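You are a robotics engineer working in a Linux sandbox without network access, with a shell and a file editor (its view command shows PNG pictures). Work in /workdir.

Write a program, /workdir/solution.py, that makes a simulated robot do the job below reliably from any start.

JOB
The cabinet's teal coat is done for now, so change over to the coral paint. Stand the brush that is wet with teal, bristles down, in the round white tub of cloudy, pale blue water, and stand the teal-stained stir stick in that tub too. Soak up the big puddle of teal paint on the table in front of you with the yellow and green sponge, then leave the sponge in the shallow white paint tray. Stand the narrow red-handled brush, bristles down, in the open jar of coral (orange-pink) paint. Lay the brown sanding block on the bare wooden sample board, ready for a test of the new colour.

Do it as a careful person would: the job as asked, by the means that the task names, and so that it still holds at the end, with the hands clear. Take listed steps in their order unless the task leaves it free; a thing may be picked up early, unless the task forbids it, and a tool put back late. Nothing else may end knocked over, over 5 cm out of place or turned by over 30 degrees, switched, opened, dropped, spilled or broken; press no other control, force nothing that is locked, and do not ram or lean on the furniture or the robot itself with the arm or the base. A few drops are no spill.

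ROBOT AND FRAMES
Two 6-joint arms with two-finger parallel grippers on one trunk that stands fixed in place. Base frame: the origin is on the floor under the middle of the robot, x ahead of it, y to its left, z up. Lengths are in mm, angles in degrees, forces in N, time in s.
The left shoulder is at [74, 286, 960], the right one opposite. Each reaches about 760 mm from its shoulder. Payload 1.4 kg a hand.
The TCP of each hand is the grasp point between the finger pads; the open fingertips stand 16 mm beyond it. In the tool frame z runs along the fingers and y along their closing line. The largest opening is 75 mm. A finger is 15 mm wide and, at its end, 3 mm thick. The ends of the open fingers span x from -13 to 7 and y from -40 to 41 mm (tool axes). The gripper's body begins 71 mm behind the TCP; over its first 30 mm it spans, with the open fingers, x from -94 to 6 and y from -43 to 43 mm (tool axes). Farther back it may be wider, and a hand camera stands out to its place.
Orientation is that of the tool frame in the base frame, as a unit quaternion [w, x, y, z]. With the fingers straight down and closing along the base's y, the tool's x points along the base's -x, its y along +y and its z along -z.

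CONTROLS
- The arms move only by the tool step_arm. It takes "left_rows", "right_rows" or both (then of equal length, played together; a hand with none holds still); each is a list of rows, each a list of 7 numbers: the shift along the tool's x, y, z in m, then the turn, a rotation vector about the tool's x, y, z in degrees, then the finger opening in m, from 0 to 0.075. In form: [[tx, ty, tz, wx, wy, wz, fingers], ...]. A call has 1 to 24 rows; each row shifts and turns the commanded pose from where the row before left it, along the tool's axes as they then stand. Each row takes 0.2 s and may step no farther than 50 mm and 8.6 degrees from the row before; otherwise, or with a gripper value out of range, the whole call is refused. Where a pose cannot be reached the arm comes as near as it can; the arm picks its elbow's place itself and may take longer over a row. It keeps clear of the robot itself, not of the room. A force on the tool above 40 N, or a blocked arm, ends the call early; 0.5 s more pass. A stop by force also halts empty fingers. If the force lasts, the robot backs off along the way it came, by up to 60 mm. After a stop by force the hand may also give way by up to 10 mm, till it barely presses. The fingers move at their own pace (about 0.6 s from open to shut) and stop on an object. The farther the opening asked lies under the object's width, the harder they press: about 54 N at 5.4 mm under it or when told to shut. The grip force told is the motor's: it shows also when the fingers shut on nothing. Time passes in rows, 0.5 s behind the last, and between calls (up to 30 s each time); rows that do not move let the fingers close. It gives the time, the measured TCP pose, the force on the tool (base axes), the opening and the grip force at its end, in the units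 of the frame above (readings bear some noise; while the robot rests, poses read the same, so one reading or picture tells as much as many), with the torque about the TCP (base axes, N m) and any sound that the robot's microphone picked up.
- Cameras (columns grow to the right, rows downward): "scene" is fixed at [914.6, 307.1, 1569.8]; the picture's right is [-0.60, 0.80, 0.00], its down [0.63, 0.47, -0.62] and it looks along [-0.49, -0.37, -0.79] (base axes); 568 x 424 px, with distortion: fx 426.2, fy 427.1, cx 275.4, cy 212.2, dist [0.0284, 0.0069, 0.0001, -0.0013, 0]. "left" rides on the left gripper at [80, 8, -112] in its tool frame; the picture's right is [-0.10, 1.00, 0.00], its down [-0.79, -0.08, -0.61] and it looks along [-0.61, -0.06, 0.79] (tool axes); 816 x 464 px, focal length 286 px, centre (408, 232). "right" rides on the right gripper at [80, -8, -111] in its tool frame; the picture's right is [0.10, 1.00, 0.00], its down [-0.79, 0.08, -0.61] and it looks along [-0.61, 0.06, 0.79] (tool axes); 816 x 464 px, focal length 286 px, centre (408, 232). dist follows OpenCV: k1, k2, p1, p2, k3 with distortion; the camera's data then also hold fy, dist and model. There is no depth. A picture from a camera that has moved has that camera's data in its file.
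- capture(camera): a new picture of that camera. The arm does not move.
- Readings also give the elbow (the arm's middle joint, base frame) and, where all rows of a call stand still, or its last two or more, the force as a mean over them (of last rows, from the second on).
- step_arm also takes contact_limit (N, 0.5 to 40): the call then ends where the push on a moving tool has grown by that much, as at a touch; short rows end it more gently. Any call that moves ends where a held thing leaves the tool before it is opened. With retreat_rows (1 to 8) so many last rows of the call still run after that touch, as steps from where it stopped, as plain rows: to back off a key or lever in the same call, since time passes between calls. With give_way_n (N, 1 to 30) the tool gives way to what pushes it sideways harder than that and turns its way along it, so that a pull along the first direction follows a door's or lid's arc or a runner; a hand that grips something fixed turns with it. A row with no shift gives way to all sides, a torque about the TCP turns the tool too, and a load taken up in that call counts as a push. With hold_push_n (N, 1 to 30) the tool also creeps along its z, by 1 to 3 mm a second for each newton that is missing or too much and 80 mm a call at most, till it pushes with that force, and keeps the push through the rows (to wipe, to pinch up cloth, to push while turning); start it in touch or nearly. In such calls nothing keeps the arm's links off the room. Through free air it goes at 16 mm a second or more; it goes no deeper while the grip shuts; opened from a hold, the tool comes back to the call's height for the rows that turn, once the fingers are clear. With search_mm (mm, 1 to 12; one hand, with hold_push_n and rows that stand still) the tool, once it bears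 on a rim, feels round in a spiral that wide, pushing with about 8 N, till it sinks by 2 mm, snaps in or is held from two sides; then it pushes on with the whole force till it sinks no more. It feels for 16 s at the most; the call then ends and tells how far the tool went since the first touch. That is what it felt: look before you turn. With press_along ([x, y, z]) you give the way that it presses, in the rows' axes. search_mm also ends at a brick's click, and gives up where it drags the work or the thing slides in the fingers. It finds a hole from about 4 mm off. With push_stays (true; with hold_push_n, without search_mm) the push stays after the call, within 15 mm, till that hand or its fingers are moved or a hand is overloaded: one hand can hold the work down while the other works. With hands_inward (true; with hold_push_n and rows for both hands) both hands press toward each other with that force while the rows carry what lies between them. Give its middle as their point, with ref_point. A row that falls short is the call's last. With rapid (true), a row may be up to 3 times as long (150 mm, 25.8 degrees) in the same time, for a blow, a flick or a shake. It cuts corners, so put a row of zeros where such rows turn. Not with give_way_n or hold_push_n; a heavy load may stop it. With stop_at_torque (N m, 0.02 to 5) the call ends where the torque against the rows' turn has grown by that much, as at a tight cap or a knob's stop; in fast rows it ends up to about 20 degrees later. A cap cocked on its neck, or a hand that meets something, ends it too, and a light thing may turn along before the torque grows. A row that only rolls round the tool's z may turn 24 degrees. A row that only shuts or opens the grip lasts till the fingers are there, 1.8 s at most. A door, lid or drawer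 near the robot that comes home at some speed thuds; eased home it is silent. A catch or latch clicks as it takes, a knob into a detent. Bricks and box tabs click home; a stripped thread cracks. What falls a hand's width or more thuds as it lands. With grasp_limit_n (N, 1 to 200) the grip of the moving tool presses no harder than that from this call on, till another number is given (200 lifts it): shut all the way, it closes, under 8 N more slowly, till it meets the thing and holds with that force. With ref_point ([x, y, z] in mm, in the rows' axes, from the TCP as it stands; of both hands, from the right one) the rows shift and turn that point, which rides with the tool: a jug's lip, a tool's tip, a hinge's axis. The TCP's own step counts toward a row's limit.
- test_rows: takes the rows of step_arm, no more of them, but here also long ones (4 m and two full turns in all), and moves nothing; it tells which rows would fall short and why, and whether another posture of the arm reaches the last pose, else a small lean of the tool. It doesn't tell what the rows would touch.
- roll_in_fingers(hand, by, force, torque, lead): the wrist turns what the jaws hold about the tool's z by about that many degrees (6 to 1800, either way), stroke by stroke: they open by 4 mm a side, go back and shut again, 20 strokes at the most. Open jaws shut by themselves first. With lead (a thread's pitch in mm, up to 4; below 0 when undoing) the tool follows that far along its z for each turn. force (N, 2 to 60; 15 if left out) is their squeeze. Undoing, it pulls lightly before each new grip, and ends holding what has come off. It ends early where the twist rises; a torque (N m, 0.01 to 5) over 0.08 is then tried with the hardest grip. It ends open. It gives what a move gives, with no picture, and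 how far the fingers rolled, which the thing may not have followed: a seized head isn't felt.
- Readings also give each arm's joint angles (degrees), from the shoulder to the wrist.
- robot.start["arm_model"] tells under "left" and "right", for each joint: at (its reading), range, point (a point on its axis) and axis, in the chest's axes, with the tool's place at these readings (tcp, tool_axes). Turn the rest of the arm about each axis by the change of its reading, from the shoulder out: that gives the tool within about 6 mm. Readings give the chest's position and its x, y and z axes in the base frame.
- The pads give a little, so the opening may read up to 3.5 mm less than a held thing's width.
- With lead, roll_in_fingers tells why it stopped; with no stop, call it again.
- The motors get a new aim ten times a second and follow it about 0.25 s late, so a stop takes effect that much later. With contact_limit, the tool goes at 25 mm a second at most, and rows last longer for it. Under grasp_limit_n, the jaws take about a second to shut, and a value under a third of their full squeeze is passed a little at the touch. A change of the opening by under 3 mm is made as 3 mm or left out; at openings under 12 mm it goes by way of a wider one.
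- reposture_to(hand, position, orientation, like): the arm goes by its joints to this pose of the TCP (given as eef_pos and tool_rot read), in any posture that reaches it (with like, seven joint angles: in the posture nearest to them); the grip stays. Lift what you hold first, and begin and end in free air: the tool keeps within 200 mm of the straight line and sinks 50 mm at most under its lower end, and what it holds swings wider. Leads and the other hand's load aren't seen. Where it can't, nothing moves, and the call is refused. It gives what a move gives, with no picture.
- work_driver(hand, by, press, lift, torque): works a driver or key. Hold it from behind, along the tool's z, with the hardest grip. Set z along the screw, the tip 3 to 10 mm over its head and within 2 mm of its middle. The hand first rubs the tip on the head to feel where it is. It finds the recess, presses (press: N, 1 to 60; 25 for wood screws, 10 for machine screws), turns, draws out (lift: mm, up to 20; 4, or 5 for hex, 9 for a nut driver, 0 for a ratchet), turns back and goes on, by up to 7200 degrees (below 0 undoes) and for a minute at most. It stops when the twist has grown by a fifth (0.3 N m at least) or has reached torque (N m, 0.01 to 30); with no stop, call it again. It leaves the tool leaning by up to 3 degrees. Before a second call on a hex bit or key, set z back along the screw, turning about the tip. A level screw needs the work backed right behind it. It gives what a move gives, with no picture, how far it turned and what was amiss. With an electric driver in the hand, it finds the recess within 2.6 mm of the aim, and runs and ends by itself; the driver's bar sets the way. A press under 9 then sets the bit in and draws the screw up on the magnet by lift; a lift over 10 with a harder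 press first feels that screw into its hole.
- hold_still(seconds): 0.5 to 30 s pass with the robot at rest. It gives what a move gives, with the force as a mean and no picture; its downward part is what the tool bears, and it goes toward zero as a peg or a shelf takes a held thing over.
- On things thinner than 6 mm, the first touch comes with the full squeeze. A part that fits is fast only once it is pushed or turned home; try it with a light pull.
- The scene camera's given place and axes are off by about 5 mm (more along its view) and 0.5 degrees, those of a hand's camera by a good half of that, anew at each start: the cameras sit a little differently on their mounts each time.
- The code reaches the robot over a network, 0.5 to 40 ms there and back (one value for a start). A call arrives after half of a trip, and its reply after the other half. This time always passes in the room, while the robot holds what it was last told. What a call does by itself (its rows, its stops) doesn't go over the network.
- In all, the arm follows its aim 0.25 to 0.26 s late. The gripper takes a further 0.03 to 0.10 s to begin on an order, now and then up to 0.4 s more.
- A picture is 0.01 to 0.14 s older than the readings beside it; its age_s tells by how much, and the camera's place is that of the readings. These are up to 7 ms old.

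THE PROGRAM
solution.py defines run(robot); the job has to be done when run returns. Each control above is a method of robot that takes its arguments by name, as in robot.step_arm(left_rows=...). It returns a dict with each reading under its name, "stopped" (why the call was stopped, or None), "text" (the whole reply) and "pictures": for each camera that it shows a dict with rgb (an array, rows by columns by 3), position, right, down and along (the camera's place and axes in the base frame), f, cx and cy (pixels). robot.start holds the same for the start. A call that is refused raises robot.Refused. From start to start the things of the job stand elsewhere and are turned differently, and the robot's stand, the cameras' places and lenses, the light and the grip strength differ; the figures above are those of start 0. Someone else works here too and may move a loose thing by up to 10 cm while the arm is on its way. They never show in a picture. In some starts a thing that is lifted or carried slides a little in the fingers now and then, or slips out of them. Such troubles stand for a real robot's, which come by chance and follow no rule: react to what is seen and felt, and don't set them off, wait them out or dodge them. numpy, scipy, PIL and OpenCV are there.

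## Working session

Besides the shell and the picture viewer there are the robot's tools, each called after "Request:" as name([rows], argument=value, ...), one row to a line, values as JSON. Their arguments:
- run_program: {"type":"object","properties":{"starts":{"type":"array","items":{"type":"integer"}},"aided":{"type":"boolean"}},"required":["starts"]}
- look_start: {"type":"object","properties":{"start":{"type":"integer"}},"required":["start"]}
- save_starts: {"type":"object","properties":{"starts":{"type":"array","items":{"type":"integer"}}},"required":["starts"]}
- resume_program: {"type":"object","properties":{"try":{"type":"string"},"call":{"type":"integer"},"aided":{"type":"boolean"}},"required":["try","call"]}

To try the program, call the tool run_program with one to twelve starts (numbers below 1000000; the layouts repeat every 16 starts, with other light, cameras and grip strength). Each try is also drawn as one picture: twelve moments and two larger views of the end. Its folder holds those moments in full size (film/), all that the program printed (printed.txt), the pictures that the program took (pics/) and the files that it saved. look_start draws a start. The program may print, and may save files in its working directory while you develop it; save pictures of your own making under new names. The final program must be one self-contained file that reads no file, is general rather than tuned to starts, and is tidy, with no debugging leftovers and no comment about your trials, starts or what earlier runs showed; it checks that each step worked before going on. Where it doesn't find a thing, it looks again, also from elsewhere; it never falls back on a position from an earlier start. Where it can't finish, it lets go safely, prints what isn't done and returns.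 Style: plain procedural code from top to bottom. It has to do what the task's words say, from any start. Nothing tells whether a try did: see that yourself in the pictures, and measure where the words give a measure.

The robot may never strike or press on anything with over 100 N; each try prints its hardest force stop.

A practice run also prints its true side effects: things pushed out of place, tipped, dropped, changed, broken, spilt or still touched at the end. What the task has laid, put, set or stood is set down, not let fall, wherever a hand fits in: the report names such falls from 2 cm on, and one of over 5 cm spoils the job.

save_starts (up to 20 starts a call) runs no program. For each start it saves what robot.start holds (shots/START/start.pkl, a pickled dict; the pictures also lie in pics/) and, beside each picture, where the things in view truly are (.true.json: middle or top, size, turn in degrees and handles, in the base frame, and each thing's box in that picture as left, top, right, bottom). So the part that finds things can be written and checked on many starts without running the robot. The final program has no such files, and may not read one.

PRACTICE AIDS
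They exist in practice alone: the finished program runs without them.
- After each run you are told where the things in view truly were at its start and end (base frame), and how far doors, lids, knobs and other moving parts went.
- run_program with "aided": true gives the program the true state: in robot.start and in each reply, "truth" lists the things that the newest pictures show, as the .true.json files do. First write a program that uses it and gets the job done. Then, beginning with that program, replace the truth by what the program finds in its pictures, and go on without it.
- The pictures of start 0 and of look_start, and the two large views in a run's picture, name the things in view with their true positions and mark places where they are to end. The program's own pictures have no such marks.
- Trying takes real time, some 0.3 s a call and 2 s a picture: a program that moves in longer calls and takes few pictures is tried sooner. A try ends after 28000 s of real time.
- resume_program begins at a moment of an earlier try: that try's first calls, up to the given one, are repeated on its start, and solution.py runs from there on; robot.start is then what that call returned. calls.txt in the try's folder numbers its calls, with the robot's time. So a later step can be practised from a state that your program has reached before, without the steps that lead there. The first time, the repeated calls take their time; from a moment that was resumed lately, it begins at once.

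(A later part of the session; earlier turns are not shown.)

```bash
cd /workdir; cat src/c_vision.py src/d_world.py
```

```text
# ---------------------------------------------------------------- pictures

def given_camera(picture):
    axes = np.array([picture["right"], picture["down"], picture["along"]], float).T
    return np.array(picture["position"], float), Rotation.from_matrix(axes).as_matrix()


def project(view, camera, points):
    local = (points - camera[0]) @ camera[1]
    u = np.clip(local[..., :2] / np.maximum(local[..., 2:], 1e-3), -3, 3)
    if view["dist"].any():
        k1, k2, p1, p2, k3 = view["dist"]
        x, y = u[..., 0], u[..., 1]
        r = np.minimum(x * x + y * y, 1.2)
        gain = 1 + r * (k1 + r * (k2 + r * k3))
        u = np.stack([x * gain + 2 * p1 * x * y + p2 * (r + 2 * x * x),
                      y * gain + p1 * (r + 2 * y * y) + 2 * p2 * x * y], -1)
    return u * view["focal"] + view["centre"]


def sample(image, pixels):
    """The image's values at these pixels, zero outside it."""
    grid = pixels.reshape(-1, pixels.shape[-2], 2).astype(np.float32)
    return cv2.remap(image, grid, None, cv2.INTER_LINEAR).reshape(pixels.shape[:-1] + image.shape[2:])


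def table_grid(xs, ys, height=0.0):
    return np.dstack([*np.meshgrid(xs, ys), np.full((len(ys), len(xs)), TABLE + height)])


def ramp(value, at, width):
    return np.clip((value - at) / width + 0.5, 0, 1)


def prepare(picture, camera, on_hand):
    """Balances the picture on the grey table and works out its colour maps."""
    view = {"focal": np.array([picture["f"], picture.get("fy", picture["f"])]),
            "centre": np.array([picture["cx"], picture["cy"]]) - 0.5,
            "dist": np.array(picture.get("dist", np.zeros(5)), float)}
    rgb = cv2.GaussianBlur(np.asarray(picture["rgb"], np.float32), (0, 0), 0.7)
    grey = sample(rgb, project(view, camera, table_grid(np.arange(340, 860, 7), np.arange(-460, 460, 7))))
    grey = grey[grey.min(-1) > 90]
    if len(grey) < 100:
        grey = rgb[rgb.min(-1) >= np.median(rgb.min(-1))]
    white = np.ones(3)
    for limit in (0.25, 0.12, 0.06):
        tint = np.ptp(grey / white, axis=1) / (grey / white).mean(1)
        white = np.median(grey[tint <= max(limit, np.percentile(tint, 20))], axis=0)
    r, g, b = cv2.split(rgb / white.astype(np.float32))
    light = (r + g + b) / 3
    view["levels"] = np.dstack([light, 0.866 * (r - g), (r + g) / 2 - b])
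    hue = np.degrees(np.arctan2(view["levels"][..., 2], view["levels"][..., 1]))
    strength = np.hypot(view["levels"][..., 1], view["levels"][..., 2]) / (light + 0.02)
    burnt = ramp(rgb[..., 0], 250, 6)
    for colour, (middle, tolerance, least, most) in PALETTE.items():
        off = (hue - middle + 180) % 360 - 180
        off = np.maximum(-off, off - 14 * burnt)
        view[colour] = (ramp(-off, -tolerance, 8) * ramp(strength, least, 0.06) * ramp(-strength, -most, 0.1)
                        * ramp(light, 0.16, 0.08))
    view["grey"] = ramp(-strength, -0.11, 0.06)
    view["open"] = np.float32(light > 0.3)
    if on_hand:
        view["open"] = cv2.erode(np.float32((light > 0.47) | (strength > 0.2)), np.ones((3, 3)))
    return view


# ---------------------------------------------------------------- coarse search

CELL = 3.0
TEMPLATES = {}


def layers(name):
    """What a thing looks like from above: colour map, height, weight, outline, band, and rim around it."""
    if name == TRAY:
        return [("bright", 18, 1.0, PIECES[TRAY][0][1], 6, 1), ("grey", 10, 0.4, PIECES[TRAY][0][1], 99, None)]
    if name == TUB:
        return [("edge", 100, 0.8, circle(58), 5, 4), ("water", 72, 0.6, circle(48), 99, 12),
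                ("grey", 100, 0.2, circle(56), 8, None)]
    if name == JAR:
        return [("coral", 62, 1.0, circle(35), 99, 14), ("coral", 30, 0.5, circle(38), 99, 22)]
    if name == SPONGE:
        return [("green", 29, 1.0, PIECES[SPONGE][0][1], 99, 3)]
    rim = 2 + SIZE[name][2] / 3
    found = [(colour, (near + far) / 2, 1.0 if k else 2.0, outline, 99, rim)
             for k, (colour, outline, near, far) in enumerate(PIECES[name])]
    if name in (WET, NARROW):
        found.append(("grey", 9, 0.5, mirrored((36, 6), (60, 6)), 99, None))
    return found


def templates(name):
    """One stack of correlation kernels for each yaw."""
    if name not in TEMPLATES:
        half = int(np.hypot(*SIZE[name][:2]) / 2 + 30)
        kernels, total = [], sum(layer[2] for layer in layers(name))
        for _, _, weight, outline, band, rim in layers(name):
            mask = cv2.fillPoly(np.zeros((2 * half + 1,) * 2, np.uint8), [np.int32(np.round(outline + half))], 1)
            inside = (mask > 0) & (cv2.distanceTransform(mask, cv2.DIST_L2, 5) <= band)
            kernel = inside / inside.sum()
            if rim is not None:
                away = cv2.distanceTransform(1 - mask, cv2.DIST_L2, 5)
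                around = (away > rim) & (away <= rim + 7)
                kernel = kernel - around / around.sum()
            kernels.append(cv2.blur(np.float32(kernel * weight / total * CELL**2), (3, 3)))
        cells = int(half / CELL)
        TEMPLATES[name] = []
        for yaw in np.arange(0, YAW_RANGE[name], 4.0 if YAW_RANGE[name] == 360 else 7.5):
            R = turn(Z, yaw)[:2, :2] / CELL
            move = np.c_[R, cells - R @ [half, half]]
            TEMPLATES[name].append((yaw, cv2.warpAffine(np.dstack(kernels), move, (2 * cells + 1,) * 2)))
    return TEMPLATES[name]


def from_above(view, camera, colour, grid):
    pixels = project(view, camera, grid)
    if colour not in ("bright", "edge"):
        return sample(view[colour], pixels)
    light = np.log(sample(view["levels"], pixels)[..., 0] + 0.05)
    usable = cv2.erode(sample(view["open"], pixels), np.ones((3, 3)))
    if colour == "edge":
        return np.minimum(cv2.morphologyEx(light, cv2.MORPH_GRADIENT, np.ones((3, 3))) / 0.2, 1) * usable
    return np.clip((light - cv2.medianBlur(cv2.GaussianBlur(light, (0, 0), 2.5), 5)) / 0.12, -0.6, 0.6) * usable


def candidates(view, camera, name, region, height=0.0, count=3):
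    """The best places (score, (x, y, yaw)) for a thing within the region (x0, x1, y0, y1)."""
    stacks = templates(name)
    margin = stacks[0][1].shape[0] // 2 * CELL
    xs, ys = (np.arange(low - margin, high + margin + CELL, CELL) for low, high in (region[:2], region[2:]))
    maps = np.dstack([from_above(view, camera, layer[0], table_grid(xs, ys, height + layer[1])) for layer in layers(name)])
    scores = np.array([cv2.matchTemplate(np.float32(maps), stack, cv2.TM_CCORR) for _, stack in stacks])
    yaws, span, found = np.array([yaw for yaw, _ in stacks]), YAW_RANGE[name], []
    for _ in range(count):
        k, row, column = np.unravel_index(scores.argmax(), scores.shape)
        found.append((scores.max(), np.array([region[0] + column * CELL, region[2] + row * CELL, yaws[k]])))
        alike = np.abs((yaws - yaws[k] + span / 2) % span - span / 2) < 35
        scores[alike, max(row - 8, 0):row + 9, max(column - 8, 0):column + 9] = -9
    return found


# ---------------------------------------------------------------- fitting shapes to edges

def silhouette(name, pose, camera):
    """A thing's visible edge points and their normals in its own frame, and their colours."""
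    rows, colours = OUTLINES[name]
    eye = pose[1].T @ (camera[0] - pose[0])
    facing = (unit(eye[:2] - rows[:, :2]) * rows[:, 2:4]).sum(1)
    heights = np.where((facing > 0) == (eye[2] > 0), rows[:, 4], rows[:, 5])
    keep = np.isfinite(heights)
    if name in (TUB, JAR):
        keep &= (np.abs(facing) > 0.4) | (colours == "rim")
    return np.c_[rows[:, :2], heights][keep], np.c_[rows[:, 2:4], np.zeros(len(rows))][keep], colours[keep]


def hidden(points, camera, poses, name):
    """Which points lie behind one of the other things."""
    covered = np.zeros(len(points), bool)
    for other, pose in poses.items():
        if other not in (name, TRAY, *LONG):
            length, width, height = SIZE[other]
            local, eye = carry(inverse(pose), points), carry(inverse(pose), camera[0])
            for level in np.linspace(0.25, 1, 4) * height:
                share = (level - local[:, 2]) / (eye[2] - local[:, 2] + 1e-6)
                cut = (local + share[:, None] * (eye - local))[:, :2] / [length / 2 + 2, width / 2 + 2]
                within = np.linalg.norm(cut, ord=2 if YAW_RANGE[other] == 1 else np.inf, axis=1) < 1
                covered |= within & (share > 0) & (share < 1)
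    return covered


def find_edges(view, camera, name, poses, reach):
    """Searches across a thing's outline for its edges.

    Gives the points (own frame), their normals in the picture, where along these the edges
    lie, which edges were found, and which points are in plain view."""
    pose = poses[name]
    points, normals, colours = silhouette(name, pose, camera)
    pixels, along, outward = (project(view, camera, carry(pose, p))
                              for p in (points, points + np.cross(Z, normals), points + normals))
    across = unit((along - pixels)[:, ::-1] * [1, -1])
    across *= np.sign(((outward - pixels) * across).sum(1))[:, None]
    steps = np.arange(-reach - 1.5, reach + 1.6, 0.5)
    line = pixels[:, None] + steps[None, :, None] * across[:, None]
    levels = sample(view["levels"], line)
    tint = np.array([heading(PALETTE[c][0])[:2] if c in PALETTE else (0, 0) for c in colours])
    plain = np.isin(colours, ("white", "rim"))
    signal = np.where(plain[:, None], levels[..., 0], (levels[..., 1:] * tint[:, None]).sum(-1))
    drop = signal[:, :-4] - signal[:, 4:]
    drop[colours == "rim"] = np.abs(drop[colours == "rim"])
    for colour in set(colours) & set(PALETTE):
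        drop[colours == colour] *= 0.3 + 0.7 * sample(view[colour], line[colours == colour])[:, :-4]
    clear = sample(view["open"], line) > 0.99
    drop *= clear[:, :-4] & clear[:, 4:]
    peak = (np.minimum(drop, 0.1 + 0.3 * drop) * np.exp(-0.7 * (steps[2:-2] / (reach + 0.5))**2)).argmax(1)
    k, i = np.clip(peak, 1, drop.shape[1] - 2), np.arange(len(points))
    bend = np.minimum(drop[i, k - 1] - 2 * drop[i, k] + drop[i, k + 1], -1e-6)
    offset = steps[k + 2] + np.clip(0.25 * (drop[i, k - 1] - drop[i, k + 1]) / bend, -0.75, 0.75)
    middle = len(steps) // 2
    visible = clear[:, middle - 3] & clear[:, middle + 3] & ~hidden(carry(pose, points), camera, poses, name)
    found = visible & (peak == k) & (drop[i, k] > np.where(colours == "water", 0.025, 0.035))
    return points, across, (pixels * across).sum(1) + offset, found, visible


def agreement(view, camera, name, poses):
    """The share of the visible outline that lies on edges, and the share of it that is visible."""
    distance = np.linalg.norm(poses[name][0] - camera[0])
    slack = max(1.3, (2.8 if name == TUB else 1.8) * view["focal"][0] / distance)
    points, across, edges, found, visible = find_edges(view, camera, name, poses, np.ceil(slack) + 2)
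    off = np.abs(edges - (project(view, camera, carry(poses[name], points)) * across).sum(1))
    return (found & (off < slack)).sum() / max(visible.sum(), 12), visible.mean()


def fit(view, arrange, names, mean, spread, free, reaches, start=None):
    """Fits parameters with a Gaussian prior to the edges of the named things.

    arrange(parameters) gives the camera and the poses of the things; only the parameters
    listed in free act on them. Gives the new mean and covariance."""
    now, result = np.array(mean if start is None else start, float), spread
    for reach in reaches:
        camera, poses = arrange(now)
        edges = [find_edges(view, camera, name, poses, reach) for name in names]
        across, target, found = (np.concatenate([e[k] for e in edges]) for k in (1, 2, 3))

        def predicted(parameters):
            eye, placed = arrange(parameters)
            points = np.vstack([carry(placed[name], e[0]) for name, e in zip(names, edges)])
            return (project(view, eye, points) * across).sum(1)

        here, slope = predicted(now), np.zeros((len(target), len(now)))
        for k in free:
            slope[:, k] = (predicted(now + 0.01 * (np.arange(len(now)) == k)) - here) / 0.01
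        residual, step = target - here + slope @ (now - mean), now - mean
        for softness in (2.0, 1.0, 0.7, 0.7):
            weight = found / (1 + ((residual - slope @ step) / (softness * max(reach / 3, 1)))**2) / 2.0**2
            result = np.linalg.solve(np.eye(len(now)) + spread @ (slope.T * weight) @ slope, spread)
            step = result @ (slope.T @ (weight * residual))
        now = mean + step
    return now, (result + result.T) / 2


def fit_lying(view, camera, name, place, others, height=0.0):
    """Fits one lying thing, starting at the place. Gives agreement, visible share and place."""
    def arrange(at):
        return camera, {**others, name: lying(at, height)}

    scale = view["focal"][0] / np.linalg.norm(lying(place)[0] - camera[0])
    reaches = [max(2, round(mm * scale)) for mm in (11, 7, 4, 2)]
    spread = np.diag([100.0, 100.0, 36.0 * (YAW_RANGE[name] > 1)])
    place, _ = fit(view, arrange, [name], place, spread, range(3), reaches)
    return *agreement(view, camera, name, arrange(place)[1]), place


# ---------------------------------------------------------------- the running estimate

PARTS = {"scene": [8, 8, 8, 0.5, 0.5, 0.5], **{name: [0] * 6 for name in THINGS}}
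for _hand in SIDE:
    PARTS[_hand, "offsets"] = [1.0, 2.0, 1.5, 2.5, 2.0, 2.5]
    PARTS[_hand, "play"] = [0.15, 0.2, 0.25, 0.3, 0.3, 0.3]
    PARTS[_hand, "sag"] = [0.7, 0.7, 0.7]
    PARTS[_hand, "mount"] = [0.8, 0.8, 0.8, 0.35, 0.35, 0.35]
ENDS = np.cumsum([len(deviations) for deviations in PARTS.values()])
SLOT = {part: np.arange(end - len(PARTS[part]), end) for part, end in zip(PARTS, ENDS)}
ON_TABLE = np.array([12.0, 12.0, 0.0, 0.0, 0.0, 8.0])
IN_HAND = np.array([5.0, 0.7, 3.0, 2.0, 4.0, 1.5])
# the outline of one wide open finger in the tool frame, as the hand's camera sees it
FINGER = np.array([[-30, 37.5, -22], [-14.5, 37.5, 0.5], [-7.5, 37.5, 9], [-1, 37.5, 13], [3.5, 37.8, 13],
                   [3.6, 40.3, 16], [4, 42.2, 11], [4, 43.2, 5.5], [4, 45.7, -7], [4, 51, -21], [4, 57, -35]])


def new_world(robot):
    start = robot.start
    world = {"robot": robot, "reply": start, "random": np.random.default_rng(1), "mean": np.zeros(ENDS[-1]),
             "spread": np.diag(np.concatenate(list(PARTS.values())) ** 2.0), "anchor": {}, "where": {},
             "scene": given_camera(start["pictures"]["scene"]), "puddle": np.zeros((0, 3)), "clutter": None}
    for hand in SIDE:
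        mount = chain(inverse(read_pose(start, hand)), given_camera(start["pictures"][hand]))
        world[hand] = {"aim": read_pose(start, hand), "grip": 75.0, "lead": np.zeros(6),
                       "mount": mount_from_fingers(start["pictures"][hand], mount)}
    return world


def mount_from_fingers(picture, mount):
    """The camera's pose on the hand, shifted until the open fingers appear where they should."""
    view = prepare(picture, given_camera(picture), True)
    points, normals = [], []
    for side in (1, -1):
        line = np.vstack([np.linspace(a, b, int(np.linalg.norm(b - a) / 2) + 2) for a, b in zip(FINGER, FINGER[1:])])
        line = line * [1, side, 1]
        pixels = project(view, mount, line)
        points.append(line)
        normals.append(unit(np.gradient(pixels, axis=0)[:, ::-1]) * [side, -side])
    points, normals = np.vstack(points), np.vstack(normals)
    bright = np.minimum(view["levels"][..., 0] + np.hypot(view["levels"][..., 1], view["levels"][..., 2]), 0.7)
    shift = np.zeros(3)
    for step, gap in ((2.0, 3.5), (0.7, 2.0), (0.25, 1.5)):
        trials = shift + step * np.array(list(itertools.product(range(-4, 5), repeat=3)))
        pixels = project(view, mount, points - trials[:, None])
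        contrast = (sample(bright, pixels + gap * normals) - sample(bright, pixels - gap * normals)).mean(1)
        shift = trials[(contrast - 0.0004 * (trials**2).sum(1)).argmax()]
    return shifted(mount, shift)


def fade(world, part, keep, deviations):
    """Keeps only a share of what is known about one part, and adds new doubt."""
    slot = SLOT[part]
    world["mean"][slot] *= keep
    world["spread"][slot, :] *= keep
    world["spread"][:, slot] *= keep
    world["spread"][slot, slot] += np.square(deviations)


def note(world, name, where, pose, deviations):
    """Notes a thing as "lying" or "standing" at the pose, or as held by a hand at the pose in its tool frame."""
    world["where"][name], world["anchor"][name] = where, pose
    fade(world, name, 0.0, deviations * np.array([1, 1, 1, 1, 1, name not in ROUND]))


def held_by(world, hand):
    return next((name for name, where in world["where"].items() if where == hand), None)


def joint_errors(hand, q, state):
    """How far the joints truly are from their readings q."""
    points, _ = arm_links(hand, q)
    out = (points - points[0]) @ heading(q[0])
    levers = [(out[1] + 2 * out[3]) / 1000 - 0.9, (out[3] - out[1]) / 250 - 1.0, (out[4] - out[2]) / 200 - 0.4]
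    return state[SLOT[hand, "offsets"]] + state[SLOT[hand, "play"]] + np.r_[0, state[SLOT[hand, "sag"]] * levers, 0, 0]


def true_joints(world, hand, state=None):
    q = joints_for(hand, read_pose(world["reply"], hand))
    return q + joint_errors(hand, q, world["mean"] if state is None else state)


def true_tool(world, hand, state=None):
    return forward(hand, true_joints(world, hand, state))


def camera_pose(world, source, state):
    if source == "scene":
        return nudged(world["scene"], state[SLOT["scene"]])
    return nudged(chain(true_tool(world, source, state), world[source]["mount"]), state[SLOT[source, "mount"]])


def slots_of(*owners):
    return np.concatenate([SLOT[part] for part in PARTS if part in owners or part[0] in owners])


def anchored(world, name, state=None):
    """A thing's pose on the table, or in the hand that holds it."""
    return nudged(world["anchor"][name], (world["mean"] if state is None else state)[SLOT[name]])


def pose_of(world, name, state=None):
    pose, where = anchored(world, name, state), world["where"][name]
    return chain(true_tool(world, where, state), pose) if where in SIDE else pose


def all_poses(world, state=None):
    return {name: pose_of(world, name, state) for name in world["where"]}


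def rough_alignment(world, view, source, names):
    """A state, drawn from the estimate's spread, at which the things' colours fall where they should."""
    mean, slots = world["mean"], slots_of(source)
    camera, inner, outer, colours = camera_pose(world, source, mean), [], [], []
    for name in names:
        pose = pose_of(world, name)
        points, normals, tints = (a[::2] for a in silhouette(name, pose, camera))
        inner.append(carry(pose, points - min(SIZE[name][1] / 3.5, 8) * normals))
        outer.append(carry(pose, points + 8 * normals))
        colours.append(tints)
    points, colours = np.array([np.vstack(inner), np.vstack(outer)]), np.concatenate(colours)
    pixels = project(view, camera, points)
    slope = np.array([project(view, camera_pose(world, source, mean + 0.01 * (np.arange(len(mean)) == k)), points)
                      - pixels for k in slots]) / 0.01
    near = (np.abs(pixels - view["centre"]).max(0) < view["centre"] + 40).all(1)
    prior = world["spread"][np.ix_(slots, slots)]
    centre, spread, stiffness = np.zeros(len(slots)), 1.5 * prior, np.linalg.inv(prior)
    for blur in (4.0, 3.0, 2.0, 1.5):
        draws = centre + world["random"].normal(size=(1200, len(slots))) @ np.linalg.cholesky(spread).T
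        score = -0.15 * ((draws @ stiffness) * draws).sum(1)
        for colour in sorted(set(colours[near]) & set(PALETTE)):
            pick = near & (colours == colour)
            values = sample(cv2.GaussianBlur(view[colour], (0, 0), blur),
                            pixels[:, pick] + np.tensordot(draws, slope[:, :, pick], 1))
            score += np.maximum(values[:, 0] - values[:, 1], 0).sum(1)
        best = draws[np.argsort(-score)[:40]]
        centre, spread = best.mean(0), 1.3 * np.cov(best.T) + 0.002 * prior
    return mean + world["spread"][:, slots] @ stiffness @ centre


# ---------------------------------------------------------------- looking

WORK_AREA = (230, 880, -560, 500)


def view_of(world, source, picture):
    """The prepared picture, with the arms blanked out."""
    camera = camera_pose(world, source, world["mean"])
    view = prepare(picture, camera, source != "scene")
    for hand in set(SIDE) - {source}:
        balls = arm_balls(hand, true_joints(world, hand), world["reply"][hand + "_opening"])
        depths = (balls[:, :3] - camera[0]) @ camera[1][:, 2]
        for pixel, radius, depth in zip(project(view, camera, balls[:, :3]), balls[:, 3], depths):
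            if depth > 60:
                cv2.circle(view["open"], tuple(pixel.astype(int).tolist()), int(radius * view["focal"][0] / depth), 0, -1)
    return view


def search(world, view, camera, name, region):
    """Searches the region for a lying thing. Gives its pose, or None."""
    others = {other: pose for other, pose in all_poses(world).items() if other != name}
    best, best_pose = 0.95, None
    for score, place in candidates(view, camera, name, region, count=6 if name in (TRAY, STICK) else 3):
        agree, visible, place = fit_lying(view, camera, name, place, others)
        axis = carry(lying(place), np.outer(np.linspace(-0.3, 0.3, 7) * SIZE[name][0], X) + 2 * Z)
        overlap = np.mean(np.any([distance_to(other, pose, axis) < 1 for other, pose in others.items()] or [False], 0))
        if score > 0.3 and agree > 0.45 and visible > 0.3 and score + agree - overlap > best:
            best, best_pose = score + agree - overlap, lying(place)
    return best_pose


def look(world, source, picture=None, missing=()):
    """Updates the estimate from one picture. Gives the names of the things that it shows where they are thought to be.

    Things that aren't at their places are searched for nearby, the missing ones everywhere."""
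    if picture is None:
        picture = world["robot"].capture(camera=source)["pictures"][source]
    view = view_of(world, source, picture)

    def arrange(state):
        return camera_pose(world, source, state), all_poses(world, state)

    def fitted(names, start, reaches):
        free = [k for k in slots_of(source, *names, *(world["where"][name] for name in names)) if world["spread"][k, k]]
        return fit(view, arrange, names, world["mean"], world["spread"], free, reaches, start)

    def grades(state):
        camera, poses = arrange(state)
        return {name: agreement(view, camera, name, poses) for name in poses}

    state, doubtful = world["mean"], []
    on_table = [name for name, where in world["where"].items() if where == "lying"]
    if on_table:
        state = rough_alignment(world, view, source, on_table)
        names = [name for name, (_, visible) in grades(state).items() if visible > 0.1]
        state = fitted(names, state, (6, 4, 3, 2))[0] if names else state
        doubtful = [name for name, (agree, visible) in grades(state).items()
                    if agree < 0.45 and visible > 0.3 and name in on_table]
    for name in [*doubtful, *missing]:
        region = WORK_AREA
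        if name in doubtful:
            region = np.repeat(pose_of(world, name)[0][:2], 2) + [-135, 135, -135, 135]
        pose = search(world, view, arrange(state)[0], name, region)
        if pose is not None:
            note(world, name, "lying", pose, ON_TABLE)
            state[SLOT[name]] = 0
    names = [name for name, (agree, visible) in grades(state).items() if agree > 0.35 and visible > 0.1]
    if names:
        world["mean"], world["spread"] = fitted(names, state, (3, 2))
    world["grades"] = grades(world["mean"])
    world["view"] = view
    return {name for name, (agree, visible) in world["grades"].items() if agree >= 0.45 and visible > 0.15}
```

```bash
cd /workdir; cat src/e_plan.py src/f_motion.py
```

```text
# ---------------------------------------------------------------- clearance

# balls (x, y, z, radius) that fill the hand; a finger's y counts from its inner face
FINGER_BALLS = np.array([[1, 1.5, 13.5, 2.5], [-6, 2, 7, 3], [1, 3, 3, 3.5], [-14, 4, -4, 4.5], [0, 4, -9, 5],
                         [-24, 6, -20, 6.5], [-2, 6, -22, 7], [-38, 8, -38, 9], [-4, 9, -38, 10],
                         [-82, 8, -62, 9], [-58, 8, -58, 10], [-30, 8, -58, 10], [3, 8, -58, 12], [4, 21, -55, 9]])
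BODY_BALLS = np.array([[-76, -25, -89, 21], [-76, 25, -89, 21], [-12, -25, -89, 21], [-12, 25, -89, 21],
                       [-44, 0, -120, 45], [-44, 0, -166, 45], [10, 0, -125, 20], [45, 0, -125, 20],
                       [88, -6, -120, 23], [88, 6, -120, 23]])
TIPS = np.r_[0:4, 14:18]
MAP_X, MAP_Y = np.arange(150, 950, 5.0), np.arange(-650, 650, 5.0)


def arm_balls(hand, q, opening):
    """Balls that fill the fingers, the hand and the arm, in the base frame."""
    points, R = arm_links(hand, q)
    finger = FINGER_BALLS + [0, opening / 2, 0, 0]
    local = np.vstack([finger, finger * [1, -1, 1, 1], BODY_BALLS])
    arm = np.vstack([np.linspace(points[0], points[1], 5)[2:], np.linspace(points[1], points[2], 6)[1:]])
    return np.vstack([np.c_[carry((points[4], R), local[:, :3]), local[:, 3]], np.c_[arm, np.full(len(arm), 45)]])


def thing_balls(name, pose):
    """Balls along a long thing, or round the edges of a squat one."""
    length, width, height = SIZE[name]
    if name in LONG:
        along = np.linspace(-length / 2 + 6, length / 2 - 6, 12)
        local = np.vstack([np.c_[along, side * np.where(along > 0, width / 2 - 6, 4), np.full(12, height / 2)]
                           for side in (1, -1)])
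    else:
        local = np.array(list(itertools.product(np.linspace(6 - length / 2, length / 2 - 6, 4),
                                                np.linspace(6 - width / 2, width / 2 - 6, 3), (6, height - 6))))
    return np.c_[carry(pose, local), np.full(len(local), 6)]


def distance_to(name, pose, points):
    """How far the points are from a thing; tub, jar and tray count as their walls."""
    length, width, height = SIZE[name]
    local = (points - pose[0]) @ pose[1]
    if name in ROUND:
        aside = np.hypot(local[:, 0], local[:, 1]) - length / 2
    else:
        beyond = np.abs(local[:, :2]) - [length / 2, width / 2]
        aside = np.linalg.norm(np.maximum(beyond, 0), axis=1) + np.minimum(beyond.max(1), 0)
    if name in (*ROUND, TRAY):
        aside = np.abs(aside + 3) - 3
    over = np.abs(local[:, 2] - height / 2) - height / 2
    return np.hypot(np.maximum(aside, 0), np.maximum(over, 0)) + np.minimum(np.maximum(aside, over), 0)


def gap(balls, poses):
    """The least distance of the balls from the things and from the robot's trunk."""
    points, radii = balls[:, :3], balls[:, 3]
    trunk = np.hypot(np.maximum(points[:, 0] - 125, 0), np.maximum(points[:, 2] - 960, 0))
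    return (np.min([trunk] + [distance_to(name, pose, points) for name, pose in poses.items()], 0) - radii).min()


def clutter_gap(world, balls):
    """The least distance of the balls from whatever else is on the table."""
    pixels = (balls[None, :, :2] - [MAP_X[0], MAP_Y[0]]) / 5
    aside = sample(world["clutter"], np.clip(pixels, 0, [len(MAP_X) - 1, len(MAP_Y) - 1]))[0]
    return (np.hypot(aside, np.maximum(balls[:, 2] - TABLE - 55, 0)) - balls[:, 3]).min()


def obstacles(world, *besides):
    return {name: pose_of(world, name) for name, where in world["where"].items()
            if name not in besides and where not in SIDE}


def joint_cost(world, hand, tool):
    """Grows as the pose nears the joints' limits; infinite beyond them."""
    q = joints_for(hand, tool) - world["mean"][SLOT[hand, "offsets"]]
    margins = np.minimum(q - JOINT_LOW, JOINT_HIGH - q)
    return 3 * np.exp(-margins / 5).sum() if margins.min() > 0 else np.inf


def room_cost(world, hand, tool, opening, poses):
    """Grows as the arm nears the table or the things; infinite where it would touch them.

    The flanks of the fingers may brush the sponge."""
    balls = arm_balls(hand, joints_for(hand, tool), opening)
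    rest = np.delete(balls, TIPS, 0)
    coarse = balls[2 * len(FINGER_BALLS):]
    firm = {name: pose for name, pose in poses.items() if name != SPONGE}
    fine = min(gap(balls[TIPS], poses) + 2, gap(rest, firm), gap(rest, poses) + 9,
               (rest[:, 2] - rest[:, 3]).min() - TABLE + 4)
    wide = min(gap(coarse, poses), (coarse[:, 2] - coarse[:, 3]).min() - TABLE)
    if fine < 0 or wide < 4:
        return np.inf
    return 4 * np.exp(-fine / 4) + 5 * np.exp(-wide / 10) + 2 * np.exp(-max(clutter_gap(world, coarse), 0) / 10)


def cheapest(options, further_cost):
    """The cheapest of the options (cost so far, item), as (cost, item); further costs are worked out as needed."""
    best = (np.inf, None)
    for cost, item in sorted(options, key=lambda option: option[0]):
        if cost >= best[0]:
            break
        best = min(best, (cost + further_cost(item), item), key=lambda option: option[0])
    return best


# ---------------------------------------------------------------- grasps and goals

GRIP_WIDTH = {WET: 25, STICK: 18, NARROW: 16, SPONGE: 60, BLOCK: 62}
SQUEEZE = {WET: 200, STICK: 200, NARROW: 200, SPONGE: 8, BLOCK: 200}
# inner radius at the rim, and height of the floor
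VESSEL = {TUB: (54.0, 3.0), JAR: (34.0, 4.0)}


def tool_turn(facing, pitch):
    return turn(Z, facing) @ turn(Y, pitch) @ TOOL_AXES


def release_opening(name):
    return min(GRIP_WIDTH[name] + 18.0, 75.0)


def grasps(name):
    """Ways to hold a thing, as (cost, pose of the tool in the thing's frame)."""
    if name in LONG:
        usual = {WET: -50, STICK: -58, NARROW: -35}[name]
        ways = [(abs(pitch - 97) / 25 + 4 * (facing == 0) + abs(shift) / 20 + abs(roll) / 3, facing, pitch, roll, usual + shift)
                for facing in (180, 0) for pitch in (50, 62, 75, 90, 102, 112) for shift in (0, 15, -15, -30)
                for roll in (0, 5, -5)]
    else:
        ends = (0, 12, 24, -12) if name == SPONGE else (0, 18, 34, -18)
        ways = [(abs(pitch - 90) / 45 + abs(end) / 30 + abs(roll) / 4, facing, pitch, roll, -end * heading(facing)[0])
                for facing in (0, 180) for pitch in (105, 90, 75, 62, 52, 46, 41) for end in ends
                for roll in (0, 9, -9, 16, -16)]
    found = []
    for cost, facing, pitch, roll, along in ways:
        R = turn(X, roll) @ tool_turn(facing, pitch)
        tip = (FINGER_BALLS[:4, :3] @ R[2] - FINGER_BALLS[:4, 3]).min() - GRIP_WIDTH[name] / 2 * abs(R[2, 1])
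        height = (0 if name in LONG else 7 - abs(roll) / 4) - tip
        found.append((cost, (np.array([along, (height - SIZE[name][2] / 2) * R[2, 1] / -R[1, 1], height]), R)))
    return found


def squared(grasp):
    """The grasp once the fingers have turned the thing square to their faces."""
    closing = grasp[1][:, 1] * np.sign(grasp[1][1, 1])
    return grasp[0] * [1, 0, 1], turn(X, -bearing(closing[1:])) @ grasp[1]


def stand_goals(world, name, vessel):
    """Poses of a long thing on the vessel's floor, leaning to its rim, as (cost, pose)."""
    (radius, floor), middle = VESSEL[vessel], pose_of(world, vessel)[0]
    length, width, height = SIZE[name]
    found = []
    for toward, spin in itertools.product(range(0, 360, 15), range(0, 360, 30)):
        half = (abs(np.sin(np.radians(spin))) * width + abs(np.cos(np.radians(spin))) * height) / 2
        lean = bearing([SIZE[vessel][2] - floor, radius - half - 3])
        R = turn(Z, toward) @ turn(Y, 90 + lean) @ turn(X, spin)
        tip = middle + (floor + half * np.sin(np.radians(lean))) * Z
        found.append((0.6 * abs(np.sin(np.radians(spin))), (tip - R @ [length / 2, 0, height / 2], R)))
    return found


def lay_goals(world, name, support):
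    """Poses of a squat thing flat on the support and within its edges, as (cost, pose)."""
    base, (length, width, _) = pose_of(world, support), SIZE[name]
    room = np.array(SIZE[support][:2]) / 2 - (14 if support == TRAY else 0)
    height = 3.0 if support == TRAY else SIZE[support][2]
    found = []
    for yaw, x, y in itertools.product(range(0, 360, 10), (-30, -15, 0, 15, 30), (-10, 0, 10)):
        R = turn(Z, yaw)
        over = (np.abs([x, y]) + np.abs(R[:2, :2]) @ [length / 2, width / 2] - room).max()
        if over < (0 if support == TRAY else 18):
            cost = np.hypot(x, y) / 40 + np.exp(over / 10)
            found.append((cost, chain(base, (np.array([x, y, height]), R))))
    return found


def hover(name, target):
    """How high above its goal a thing waits."""
    return SIZE[target][2] + 30.0 if target in ROUND else 45.0


def best_goal(world, hand, name, grasp, goals, target):
    """The goal that is easiest to reach with this grasp, as (cost, pose of the thing)."""
    poses, options = obstacles(world, name), []
    for cost, goal in goals:
        tool = chain(goal, grasp)
        cost += joint_cost(world, hand, tool)
        if cost < np.inf:
            options.append((cost + 0.3 * joint_cost(world, hand, shifted(tool, hover(name, target) * Z)), goal))
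    return cheapest(options, lambda goal: room_cost(world, hand, chain(goal, grasp), release_opening(name), poses))


def best_entry(world, hand, name, tool, poses):
    """The best opening with which to come down round a thing, as (cost, opening)."""
    cost = joint_cost(world, hand, tool)
    if cost < np.inf:
        cost += 0.3 * joint_cost(world, hand, shifted(tool, 70 * Z))
    spare = ((0, 26), (0.7, 16), (1.5, 10)) if name in LONG else ((0, 15),)
    options = [(cost + extra, min(GRIP_WIDTH[name] + more, 75.0)) for extra, more in spare]
    return cheapest(options, lambda opening: room_cost(world, hand, tool, opening, poses))


def plan_direct(world, name, goals, target):
    """The best hand and grasp to take a thing from where it lies to one of the goals, as (cost, (hand, grasp))."""
    pose, poses = pose_of(world, name), obstacles(world, name)
    options = [(cost + best_entry(world, hand, name, chain(pose, grasp), poses)[0], (hand, grasp))
               for hand in SIDE for cost, grasp in grasps(name)]
    return cheapest(options, lambda way: best_goal(world, way[0], name, squared(way[1]), goals, target)[0])
# ---------------------------------------------------------------- moving

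# how far each joint trails its command while it turns
FRICTION = np.array([0.2, 0.7, 0.55, 0.42, 0.4, 0.3])


def apart(a, b):
    """Distance and angle between two poses."""
    return np.linalg.norm(a[0] - b[0]), np.linalg.norm(turn_vector(a[1].T @ b[1]))


def between(a, b, share):
    return a[0] + share * (b[0] - a[0]), a[1] @ turn(turn_vector(a[1].T @ b[1]), share)


def play(world, hand, poses, **options):
    """Commands the poses, as the arm reads them. Gives the reason for a stop, or None."""
    arm, rows = world[hand], []
    for pose in poses:
        start, count = arm["aim"], int(max(np.divide(apart(arm["aim"], pose), (49, 8.4)))) + 1
        for k in range(count):
            step = between(start, pose, (k + 1) / count)
            shift, R = chain(inverse(arm["aim"]), step)
            rows.append(np.r_[shift / 1000, turn_vector(R), arm["grip"] / 1000].tolist())
            arm["aim"] = step
    for first in range(0, len(rows), 24):
        world["reply"] = world["robot"].step_arm(**{hand + "_rows": rows[first:first + 24]}, **options)
        if world["reply"]["stopped"]:
            arm["aim"], arm["lead"] = read_pose(world["reply"], hand), np.zeros(6)
            return world["reply"]["stopped"]
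    return None


def command_for(world, hand, q):
    return forward(hand, q - joint_errors(hand, q, world["mean"]) + world[hand]["lead"])


def follow(world, hand, path):
    """Goes through these true joint angles, leading each joint by its friction."""
    arm, q, poses = world[hand], true_joints(world, hand), []
    keep = np.exp(-np.abs(path[-1] - q).max() / 40)
    fade(world, (hand, "play"), keep, np.sqrt(1 - keep**2) * np.array(PARTS[hand, "play"]))
    for before, after in zip([q, *path], path):
        arm["lead"] = np.clip(arm["lead"] + 4 * (after - before), -FRICTION, FRICTION)
        poses.append(command_for(world, hand, after))
    return play(world, hand, poses)


def within_limits(world, hand, tool):
    offsets = world["mean"][SLOT[hand, "offsets"]]
    return np.clip(joints_for(hand, tool), JOINT_LOW + offsets - 1, JOINT_HIGH + offsets + 1)


def eased(count):
    """Shares of a way that begin and end gently."""
    shares = np.linspace(0, 1, count + 1)[1:]
    return 0.35 * shares + 0.65 * (1 - np.cos(np.pi * shares)) / 2


def line(world, hand, tool, step=12.0):
    """Moves the tool straight to the pose."""
    start = true_tool(world, hand)
    count = int(max(np.divide(apart(start, tool), (step, 4)))) + 2
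    return follow(world, hand, [within_limits(world, hand, between(start, tool, share)) for share in eased(count)])


def settle(world, hand, tool, tries=3):
    """Corrects the command until the tool rests at the pose. Gives the distance that is left."""
    arm, q = world[hand], within_limits(world, hand, tool)
    for _ in range(tries):
        if (np.array(apart(true_tool(world, hand), tool)) < (1.3, 0.8)).all():
            break
        error = q - true_joints(world, hand)
        arm["lead"] = np.where(arm["lead"] * error > 0, arm["lead"] + error,
                               np.clip(arm["lead"] + 4 * error, -FRICTION, FRICTION))
        if play(world, hand, [command_for(world, hand, q)]):
            break
    return apart(true_tool(world, hand), tool)[0]


def set_grip(world, hand, opening, **options):
    world[hand]["grip"] = opening
    play(world, hand, [world[hand]["aim"]] * 2, **options)
    return world["reply"][hand + "_opening"]


def joint_path(hand, stops):
    """Rows of joint angles from the first of the stops through the others."""
    rows = [max(np.divide(apart(forward(hand, a), forward(hand, b)), (28, 5.5)).max(), np.abs(b - a).max() / 6) + 1e-3
            for a, b in zip(stops, stops[1:])]
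    way = np.r_[0, np.cumsum(rows)]
    return np.array([np.interp(eased(int(way[-1]) + 2) * way[-1], way, joint) for joint in np.transpose(stops)]).T


def travel(world, hand, tool):
    """Goes to the pose by the way that keeps best clear of everything."""
    name, poses = held_by(world, hand), obstacles(world)
    start, opening = true_tool(world, hand), world["reply"][hand + "_opening"]
    other = next(side for side in SIDE if side != hand)
    neighbour = arm_balls(other, true_joints(world, other), 75)[2 * len(FINGER_BALLS):]

    def risk(path):
        gaps = []
        for q in path[1:-1]:
            balls = arm_balls(hand, q, opening)
            if name:
                balls = np.vstack([balls, thing_balls(name, chain(forward(hand, q), anchored(world, name)))])
            spans = np.linalg.norm(balls[:, None, :3] - neighbour[:, :3], axis=2) - balls[:, 3:] - neighbour[:, 3]
            gaps.append(min(gap(balls, poses), (balls[:, 2] - balls[:, 3]).min() - TABLE, spans.min() - 20,
                            clutter_gap(world, balls) + 15))
        return 12 * np.exp(-np.clip(gaps, -60, None) / 12).sum()

    def raised(pose, up, back):
        return within_limits(world, hand, shifted(pose, up * Z + back * unit((arm_base(hand) - pose[0]) * [1, 1, 0])))

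    detours = [(0, 0), (60, 0), (130, 0), (60, 110), (180, 110)]
    paths = [joint_path(hand, [true_joints(world, hand), raised(start, *first), raised(tool, *last), raised(tool, 0, 0)])
             for first in detours for last in detours]
    return follow(world, hand, list(cheapest([(0.1 * len(path), path) for path in paths], risk)[1]))


def park(world, hand):
    """Takes the arm out of the way, to where its camera overlooks the table."""
    tool = np.array([230.0, 470.0 * SIDE[hand], 1000.0]), tool_turn(30 * SIDE[hand], 80)
    if apart(true_tool(world, hand), tool)[0] > 40:
        travel(world, hand, tool)
```

```bash
cd /workdir; cat src/g_task.py; cat dev/wrap.py dev/lib.py dev/t_plan.py dev/hist.py; ls runs/007_start3 runs/007_start3/* | head -60
```

```text
# ---------------------------------------------------------------- finding the things

SEARCH_ORDER = [WET, SPONGE, BLOCK, BOARD, NARROW, TUB, JAR, TRAY, STICK]


def missing(world):
    return [name for name in SEARCH_ORDER if name not in world["where"]]


def covered(world, camera, points, margin):
    """Which points of the table are under, beside or behind one of the known things."""
    poses = obstacles(world)
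    near = [distance_to(name, pose, points) < margin for name, pose in poses.items()]
    near += [np.linalg.norm(points - pose[0], axis=1) < SIZE[name][0] / 2 for name, pose in poses.items()
             if name in (*ROUND, TRAY)]
    return np.any(near, 0) | hidden(points, camera, poses, None)


def map_clutter(world):
    """Notes how far each spot of the table is from anything but the things of the job."""
    view, camera = world["view"], camera_pose(world, "scene", world["mean"])
    grid = table_grid(MAP_X, MAP_Y, 12)
    pixels = project(view, camera, grid)
    light = sample(view["levels"], pixels)[..., 0]
    odd = (light > 0) & ((sample(view["grey"], pixels) < 0.3) | (light < 0.5)) & (grid[..., 0] > 400)
    odd &= (sample(view["teal"], pixels) < 0.2) & ~covered(world, camera, grid.reshape(-1, 3), 20).reshape(odd.shape)
    odd = cv2.morphologyEx(np.uint8(odd), cv2.MORPH_OPEN, np.ones((3, 3)))
    world["clutter"] = 5 * cv2.distanceTransform(1 - odd, cv2.DIST_L2, 5)


def locate(world, name):
    """Makes sure where a thing lies, looking from more and more places."""
    if name in look(world, "scene", missing=missing(world)):
        return True
    for hand in SIDE:
        park(world, hand)
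    if name in look(world, "scene", missing=[*missing(world), name]):
        return True
    return False


# ---------------------------------------------------------------- picking and placing

def take(world, hand, name, grasp):
    """Grips a lying thing and lifts it. False if it wasn't where expected or didn't come along."""
    planned = pose_of(world, name)
    tool = chain(planned, grasp)
    up = unit(Z - tool[1][2, 1] * tool[1][:, 1])
    world[hand]["grip"] = 75.0
    travel(world, hand, shifted(tool, (SIZE[name][2] + 65) * up))
    for last in (False, True):
        fade(world, name, 1.0, ON_TABLE / 5)
        if name not in look(world, hand) or (np.array(apart(pose_of(world, name), planned)) > (22, 8)).any():
            line(world, hand, shifted(true_tool(world, hand), 70 * last * Z))
            return False
        tool = chain(pose_of(world, name), grasp)
        above = shifted(tool, (SIZE[name][2] + 8) * up)
        if not last:
            line(world, hand, above)
    world[hand]["grip"] = best_entry(world, hand, name, tool, obstacles(world, name))[1] or 75.0
    line(world, hand, above)
    settle(world, hand, above)
    low = shifted(tool, -2.0 * (name in LONG) * Z)
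    line(world, hand, low, 6)
    settle(world, hand, low, 2)
    opening = set_grip(world, hand, 0.0, grasp_limit_n=SQUEEZE[name])
    note(world, name, hand, inverse(squared(grasp)), IN_HAND)
    line(world, hand, shifted(tool, 70 * Z))
    look(world, hand)
    look(world, "scene")
    return holds(world, hand, name)


def holds(world, hand, name):
    return world["reply"][hand + "_opening"] > GRIP_WIDTH[name] * 0.45


def goals_for(world, name, target):
    return stand_goals(world, name, target) if target in ROUND else lay_goals(world, name, target)


def put(world, hand, name, target):
    grasp = inverse(anchored(world, name))
    goal = best_goal(world, hand, name, grasp, goals_for(world, name, target), target)[1]
    relative = chain(inverse(pose_of(world, target)), goal)
    travel(world, hand, shifted(chain(goal, grasp), hover(name, target) * Z))
    look(world, "scene")
    look(world, hand)
    goal = chain(pose_of(world, target), relative)
    tool = chain(goal, inverse(anchored(world, name)))
    line(world, hand, shifted(tool, 15 * Z))
    settle(world, hand, shifted(tool, 15 * Z))
    line(world, hand, shifted(tool, -3 * Z), 5)
    set_grip(world, hand, release_opening(name))
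    if target in ROUND:
        note(world, name, "standing", goal, np.array([5.0, 8, 8, 15, 8, 8]))
        line(world, hand, shifted(tool, -60 * tool[1][:, 2]))
    else:
        note(world, name, "laid", goal, ON_TABLE)
        line(world, hand, shifted(tool, 50 * Z))
    park(world, hand)
    look(world, "scene")
    return True


def pick(world, name, target):
    for _ in range(5):
        if locate(world, name):
            way = plan_direct(world, name, goals_for(world, name, target), target)[1]
            if way and take(world, way[0], name, way[1]):
                return way[0]
    return None


def puddle_cells(world, source):
    view, camera = world["view"], camera_pose(world, source, world["mean"])
    grid = table_grid(np.arange(280, 700, 2.0), np.arange(-400, 250, 2.0))
    teal = sample(view["teal"], project(view, camera, grid)) > 0.5
    teal &= ~covered(world, camera, grid.reshape(-1, 3), 10).reshape(teal.shape)
    count, labels, stats, _ = cv2.connectedComponentsWithStats(np.uint8(teal))
    return grid[labels == 1 + stats[1:, 4].argmax()] if count > 1 else np.zeros((0, 3))


def soak(world, hand):
    look(world, "scene")
    middle = world["puddle"].mean(0)
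    grasp = inverse(anchored(world, SPONGE))
    goal = best_goal(world, hand, SPONGE, grasp, [(0, lying([*middle[:2], yaw])) for yaw in range(0, 360, 10)], TRAY)[1]
    tool = chain(goal, grasp)
    travel(world, hand, shifted(tool, 45 * Z))
    for depth in (0, 5, 10):
        line(world, hand, shifted(tool, -depth * Z), 6)
        world["reply"] = world["robot"].hold_still(seconds=1.5)
        line(world, hand, shifted(tool, 45 * Z))
        travel(world, hand, shifted(tool, np.array([-40, -100, 130])))
        look(world, "scene")
        look(world, hand)
        travel(world, hand, shifted(tool, 45 * Z))


def run(robot):
    world = new_world(robot)
    look(world, "scene", robot.start["pictures"]["scene"], missing(world))
    map_clutter(world)
    world["puddle"] = puddle_cells(world, "scene")
    for hand in SIDE:
        look(world, hand, robot.start["pictures"][hand], missing(world))
    for hand in SIDE:
        park(world, hand)
    for name, target in ((WET, TUB), (STICK, TUB), (SPONGE, TRAY), (NARROW, JAR), (BLOCK, BOARD)):
        hand = pick(world, name, target)
        if hand:
            if name == SPONGE:
                soak(world, hand)
            put(world, hand, name, target)


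# ---- practice logging
import pickle as _pickle, time as _time, traceback as _tb
_TN={'wet paint brush':WET,'used stir stick':STICK,'wax sponge':SPONGE,'narrow paint brush':NARROW,'sanding block':BLOCK,'brush water tub':TUB,'white paint tray':TRAY,'coral paint jar':JAR,'bare sample board':BOARD}
np.set_printoptions(precision=1,suppress=True,linewidth=200)
_S={'n':0,'truth':{},'calls':[],'depth':0,'pics':0}
_F=open('log.txt','w')
def _log(*a): print(' '*_S['depth']+' '.join(str(x) for x in a),file=_F,flush=True)
def _tr(n):
    t=_S['truth'].get(n)
    if not t: return ''
    return 'TRUE c%s yaw %s tilt %s z %s'%(t['centre'],t.get('yaw'),t.get('tilt'),t.get('foot_top_z',t.get('top_z')))
def _est(w,n):
    if n not in w['where']: return 'unknown'
    p=pose_of(w,n);return 'EST %s c%s yaw %.0f tilt %.0f'%(w['where'][n],carry(p,[0,0,SIZE[n][2]/2]),bearing(p[1][:,0]),np.degrees(np.arccos(np.clip(p[1][2,2],-1,1))))
class _R:
    def __init__(s,r): s.r=r;s.start=r.start;s.Refused=r.Refused
    def __getattr__(s,k):
        def f(**kw):
            r=getattr(s.r,k)(**kw);_S['n']+=1
            for t in r.get('truth') or []:
                if t['name'] in _TN: _S['truth'][_TN[t['name']]]=t
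            _S['calls'].append((k,kw,r))
            if r.get('stopped'): _log('!!STOP call',_S['n'],r['stopped'],'|',r['text'][:300].replace('\n',' '))
            for l in r['text'].split('\n'):
                if 'sound' in l or 'heard' in l or 'thud' in l: _log('!!SOUND call',_S['n'],l[:200])
            return r
        return f
def _wrap(name,show=None):
    if name not in globals(): return
    g=globals()[name]
    def f(w,*a,**k):
        _S['depth']+=1
        try: r=g(w,*a,**k)
        finally: _S['depth']-=1
        _log('#%d t%.0f'%(_S['n'],w['reply']['time']),name,*[x for x in a if isinstance(x,(str,float,int))],show(w,r,*a) if show else '-> %s'%(r,))
        return r
    globals()[name]=f
def _mv(w,r,h,tool,*a):
    t=true_tool(w,h);n=held_by(w,h)
    return 'to %s err %s %.1fdeg F%s op %.1f/%.0fN %s'%(tool[0],t[0]-tool[0],apart(t,tool)[1],np.array(w['reply'][h+'_ft_force']),w['reply'][h+'_opening'],w['reply'][h+'_finger_force'],(_est(w,n)+' '+_tr(n)) if n else '')
def _lk(w,r,src,*a):
    s=' '.join('%s %.2f/%.1f'%(n[:3]+n[-1],*g) for n,g in w['grades'].items() if g[1]>.1)
    for n,wh in w['where'].items():
        if wh in SIDE: s+='\n        '+n+' d%s '%w['mean'][SLOT[n]]+_est(w,n)+' '+_tr(n)
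    return s
for _n in ('travel','line','settle'): _wrap(_n,_mv)
_wrap('look',_lk)
_wrap('set_grip',lambda w,r,h,*a:'-> %.1f %.0fN'%(r,w['reply'][h+'_finger_force']))
_wrap('take',lambda w,r,h,n,g,*a:'-> %s grasp %s %s'%(r,g[0],g[1][:,2]*10))
_wrap('put',lambda w,r,h,n,*a:'-> %s %s %s'%(r,_est(w,n),_tr(n)))
_wrap('search',lambda w,r,v,c,n,*a:'-> %s %s'%(None if r is None else (r[0],round(bearing(r[1][:,0]))),_tr(n)))
for _n in ('locate','pick','soak','relay','fetch','recover'): _wrap(_n)
_run=run
def run(robot):
    t0=_time.time()
    try: _run(_R(robot))
    except Exception: _log(_tb.format_exc());print(_tb.format_exc()[-700:])
    _pickle.dump((robot.start,_S['calls']),open('log.pkl','wb'))
    _log('END calls',_S['n'],'real',round(_time.time()-t0),'cpu',round(_time.process_time()))
import pickle,json,time,sys,glob,os
for f in sorted(glob.glob('/workdir/src/*.py')): exec(compile(open(f).read(),f,'exec'))
np.set_printoptions(precision=1,suppress=True,linewidth=170)
TN={'wet paint brush':WET,'used stir stick':STICK,'wax sponge':SPONGE,'narrow paint brush':NARROW,'sanding block':BLOCK,'brush water tub':TUB,'white paint tray':TRAY,'coral paint jar':JAR,'bare sample board':BOARD}
def tplace(t):
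    if 'yaw' in t: return np.array([*t['centre'][:2],t['yaw']])
    c=np.array(t['corners'])[:,:2];e=[c[1]-c[0]+c[2]-c[3],c[2]-c[1]+c[3]-c[0]];e=max(e,key=np.linalg.norm)
    return np.array([*c.mean(0),bearing(e)])
def tdict(things): return {TN[t['name']]:tplace(t) for t in things if t['name'] in TN}
def truth(s):
    th={}
    for c in ('scene','right','left'): th.update(tdict(json.load(open(f'/workdir/shots/{s}/pics/000_{c}.true.json'))['things']))
    return th
def start(s): return pickle.load(open(f'/workdir/shots/{s}/start.pkl','rb'))
def perr(n,a,b):
    d=a-b;r=YAW_RANGE[n];d[2]=0 if r==1 else (d[2]+r/2)%r-r/2;return d
def place_of(p): return np.array([p[0][0],p[0][1],bearing(p[1][:,0])])
def draw(pic,view,camera,poses,sc=2,names=None):
    im=cv2.resize(pic['rgb'][:,:,::-1],None,fx=sc,fy=sc,interpolation=cv2.INTER_CUBIC)
    for n in names or poses:
        P,ac,ed,found,vis=find_edges(view,camera,n,poses,3);u=project(view,camera,carry(poses[n],P));off=np.abs(ed-(u*ac).sum(1))
        for v,f,s,o in zip(u,found,vis,off): cv2.circle(im,tuple(((v+.5)*sc-.5).round().astype(int).tolist()),1,(0,200,0) if f and o<1.5 else (0,0,255) if s else (255,0,0),-1)
    return im
class Rb: pass
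def fake(s):
    rb=Rb();rb.start=start(s);return rb
exec(open('/workdir/dev/lib.py').read())
for s in range(int(sys.argv[1]),int(sys.argv[2])):
    rb=fake(s);T=truth(s);w=new_world(rb);w['clutter']=np.full((len(MAP_Y),len(MAP_X)),99,np.float32)
    for n in THINGS: note(w,n,'lying',lying(T[n]),ON_TABLE)
    for n,t in ((WET,TUB),(STICK,TUB),(SPONGE,TRAY),(NARROW,JAR),(BLOCK,BOARD)):
        t0=time.time();goals=stand_goals(w,n,t) if n in LONG else lay_goals(w,n,t)
        c,way=plan_direct(w,n,goals,t)
        if way is None: print(s,n,'NONE');del w['where'][n];continue
        h,g=way;c2,goal=best_goal(w,h,n,squared(g),goals,t);tool=chain(goal,squared(g))
        print(s,n.ljust(13),h[0],'%.1f (%.1f)'%(c,c2),'g x%d face%d pitch%d'%(g[0][0],-np.sign(g[1][0,0]),np.degrees(np.arctan2(-g[1][2,2],g[1][0,2]*-np.sign(g[1][0,0])))),'roll%d op%d pick'%(np.degrees(np.arcsin(g[1][2,1])),best_entry(w,h,n,chain(pose_of(w,n),g),obstacles(w,n))[1]),joints_for(h,chain(pose_of(w,n),g)).round(),'put',joints_for(h,tool).round(),'lean %d'%bearing(-goal[1][:,0]) if n in LONG else '','%.1fs'%(time.time()-t0))
        note(w,n,'standing' if n in LONG else 'lying',goal,ON_TABLE)
import pickle,sys
st,calls=pickle.load(open(f'/workdir/runs/{sys.argv[1]}/log.pkl','rb'))
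last=None;t=0
for i,(k,kw,r) in enumerate(calls,1):
    t=r.get('time',t)
    for th in r.get('truth') or []:
        if th['name']==sys.argv[2]:
            cur={k:v for k,v in th.items() if k not in('name','size','box')}
            if cur!=last and int(sys.argv[3])<=i<=int(sys.argv[4]): print(i,t,k,cur)
            last=cur
runs/007_start3/calls.txt
runs/007_start3/film.png
runs/007_start3/log.pkl
runs/007_start3/log.txt
runs/007_start3/printed.txt
runs/007_start3/solution.py

runs/007_start3:
calls.txt
film
film.png
log.pkl
log.txt
pics
printed.txt
solution.py

runs/007_start3/film:
00_0s.png
01_30s.png
02_46s.png
03_69s.png
04_99s.png
05_111s.png
06_137s.png
07_159s.png
08_190s.png
09_234s.png
10_249s.png
11_262s.png

runs/007_start3/pics:
000_left.json
000_left.png
000_right.json
000_right.png
000_scene.json
000_scene.png
004_scene.json
004_scene.png
007_right.json
007_right.png
009_right.json
009_right.png
012_scene.json
012_scene.png
014_right.json
014_right.png
016_right.json
016_right.png
025_right.json
025_right.png
026_scene.json
026_scene.png
030_scene.json
030_scene.png
031_right.json
031_right.png
043_scene.json
043_scene.png
```

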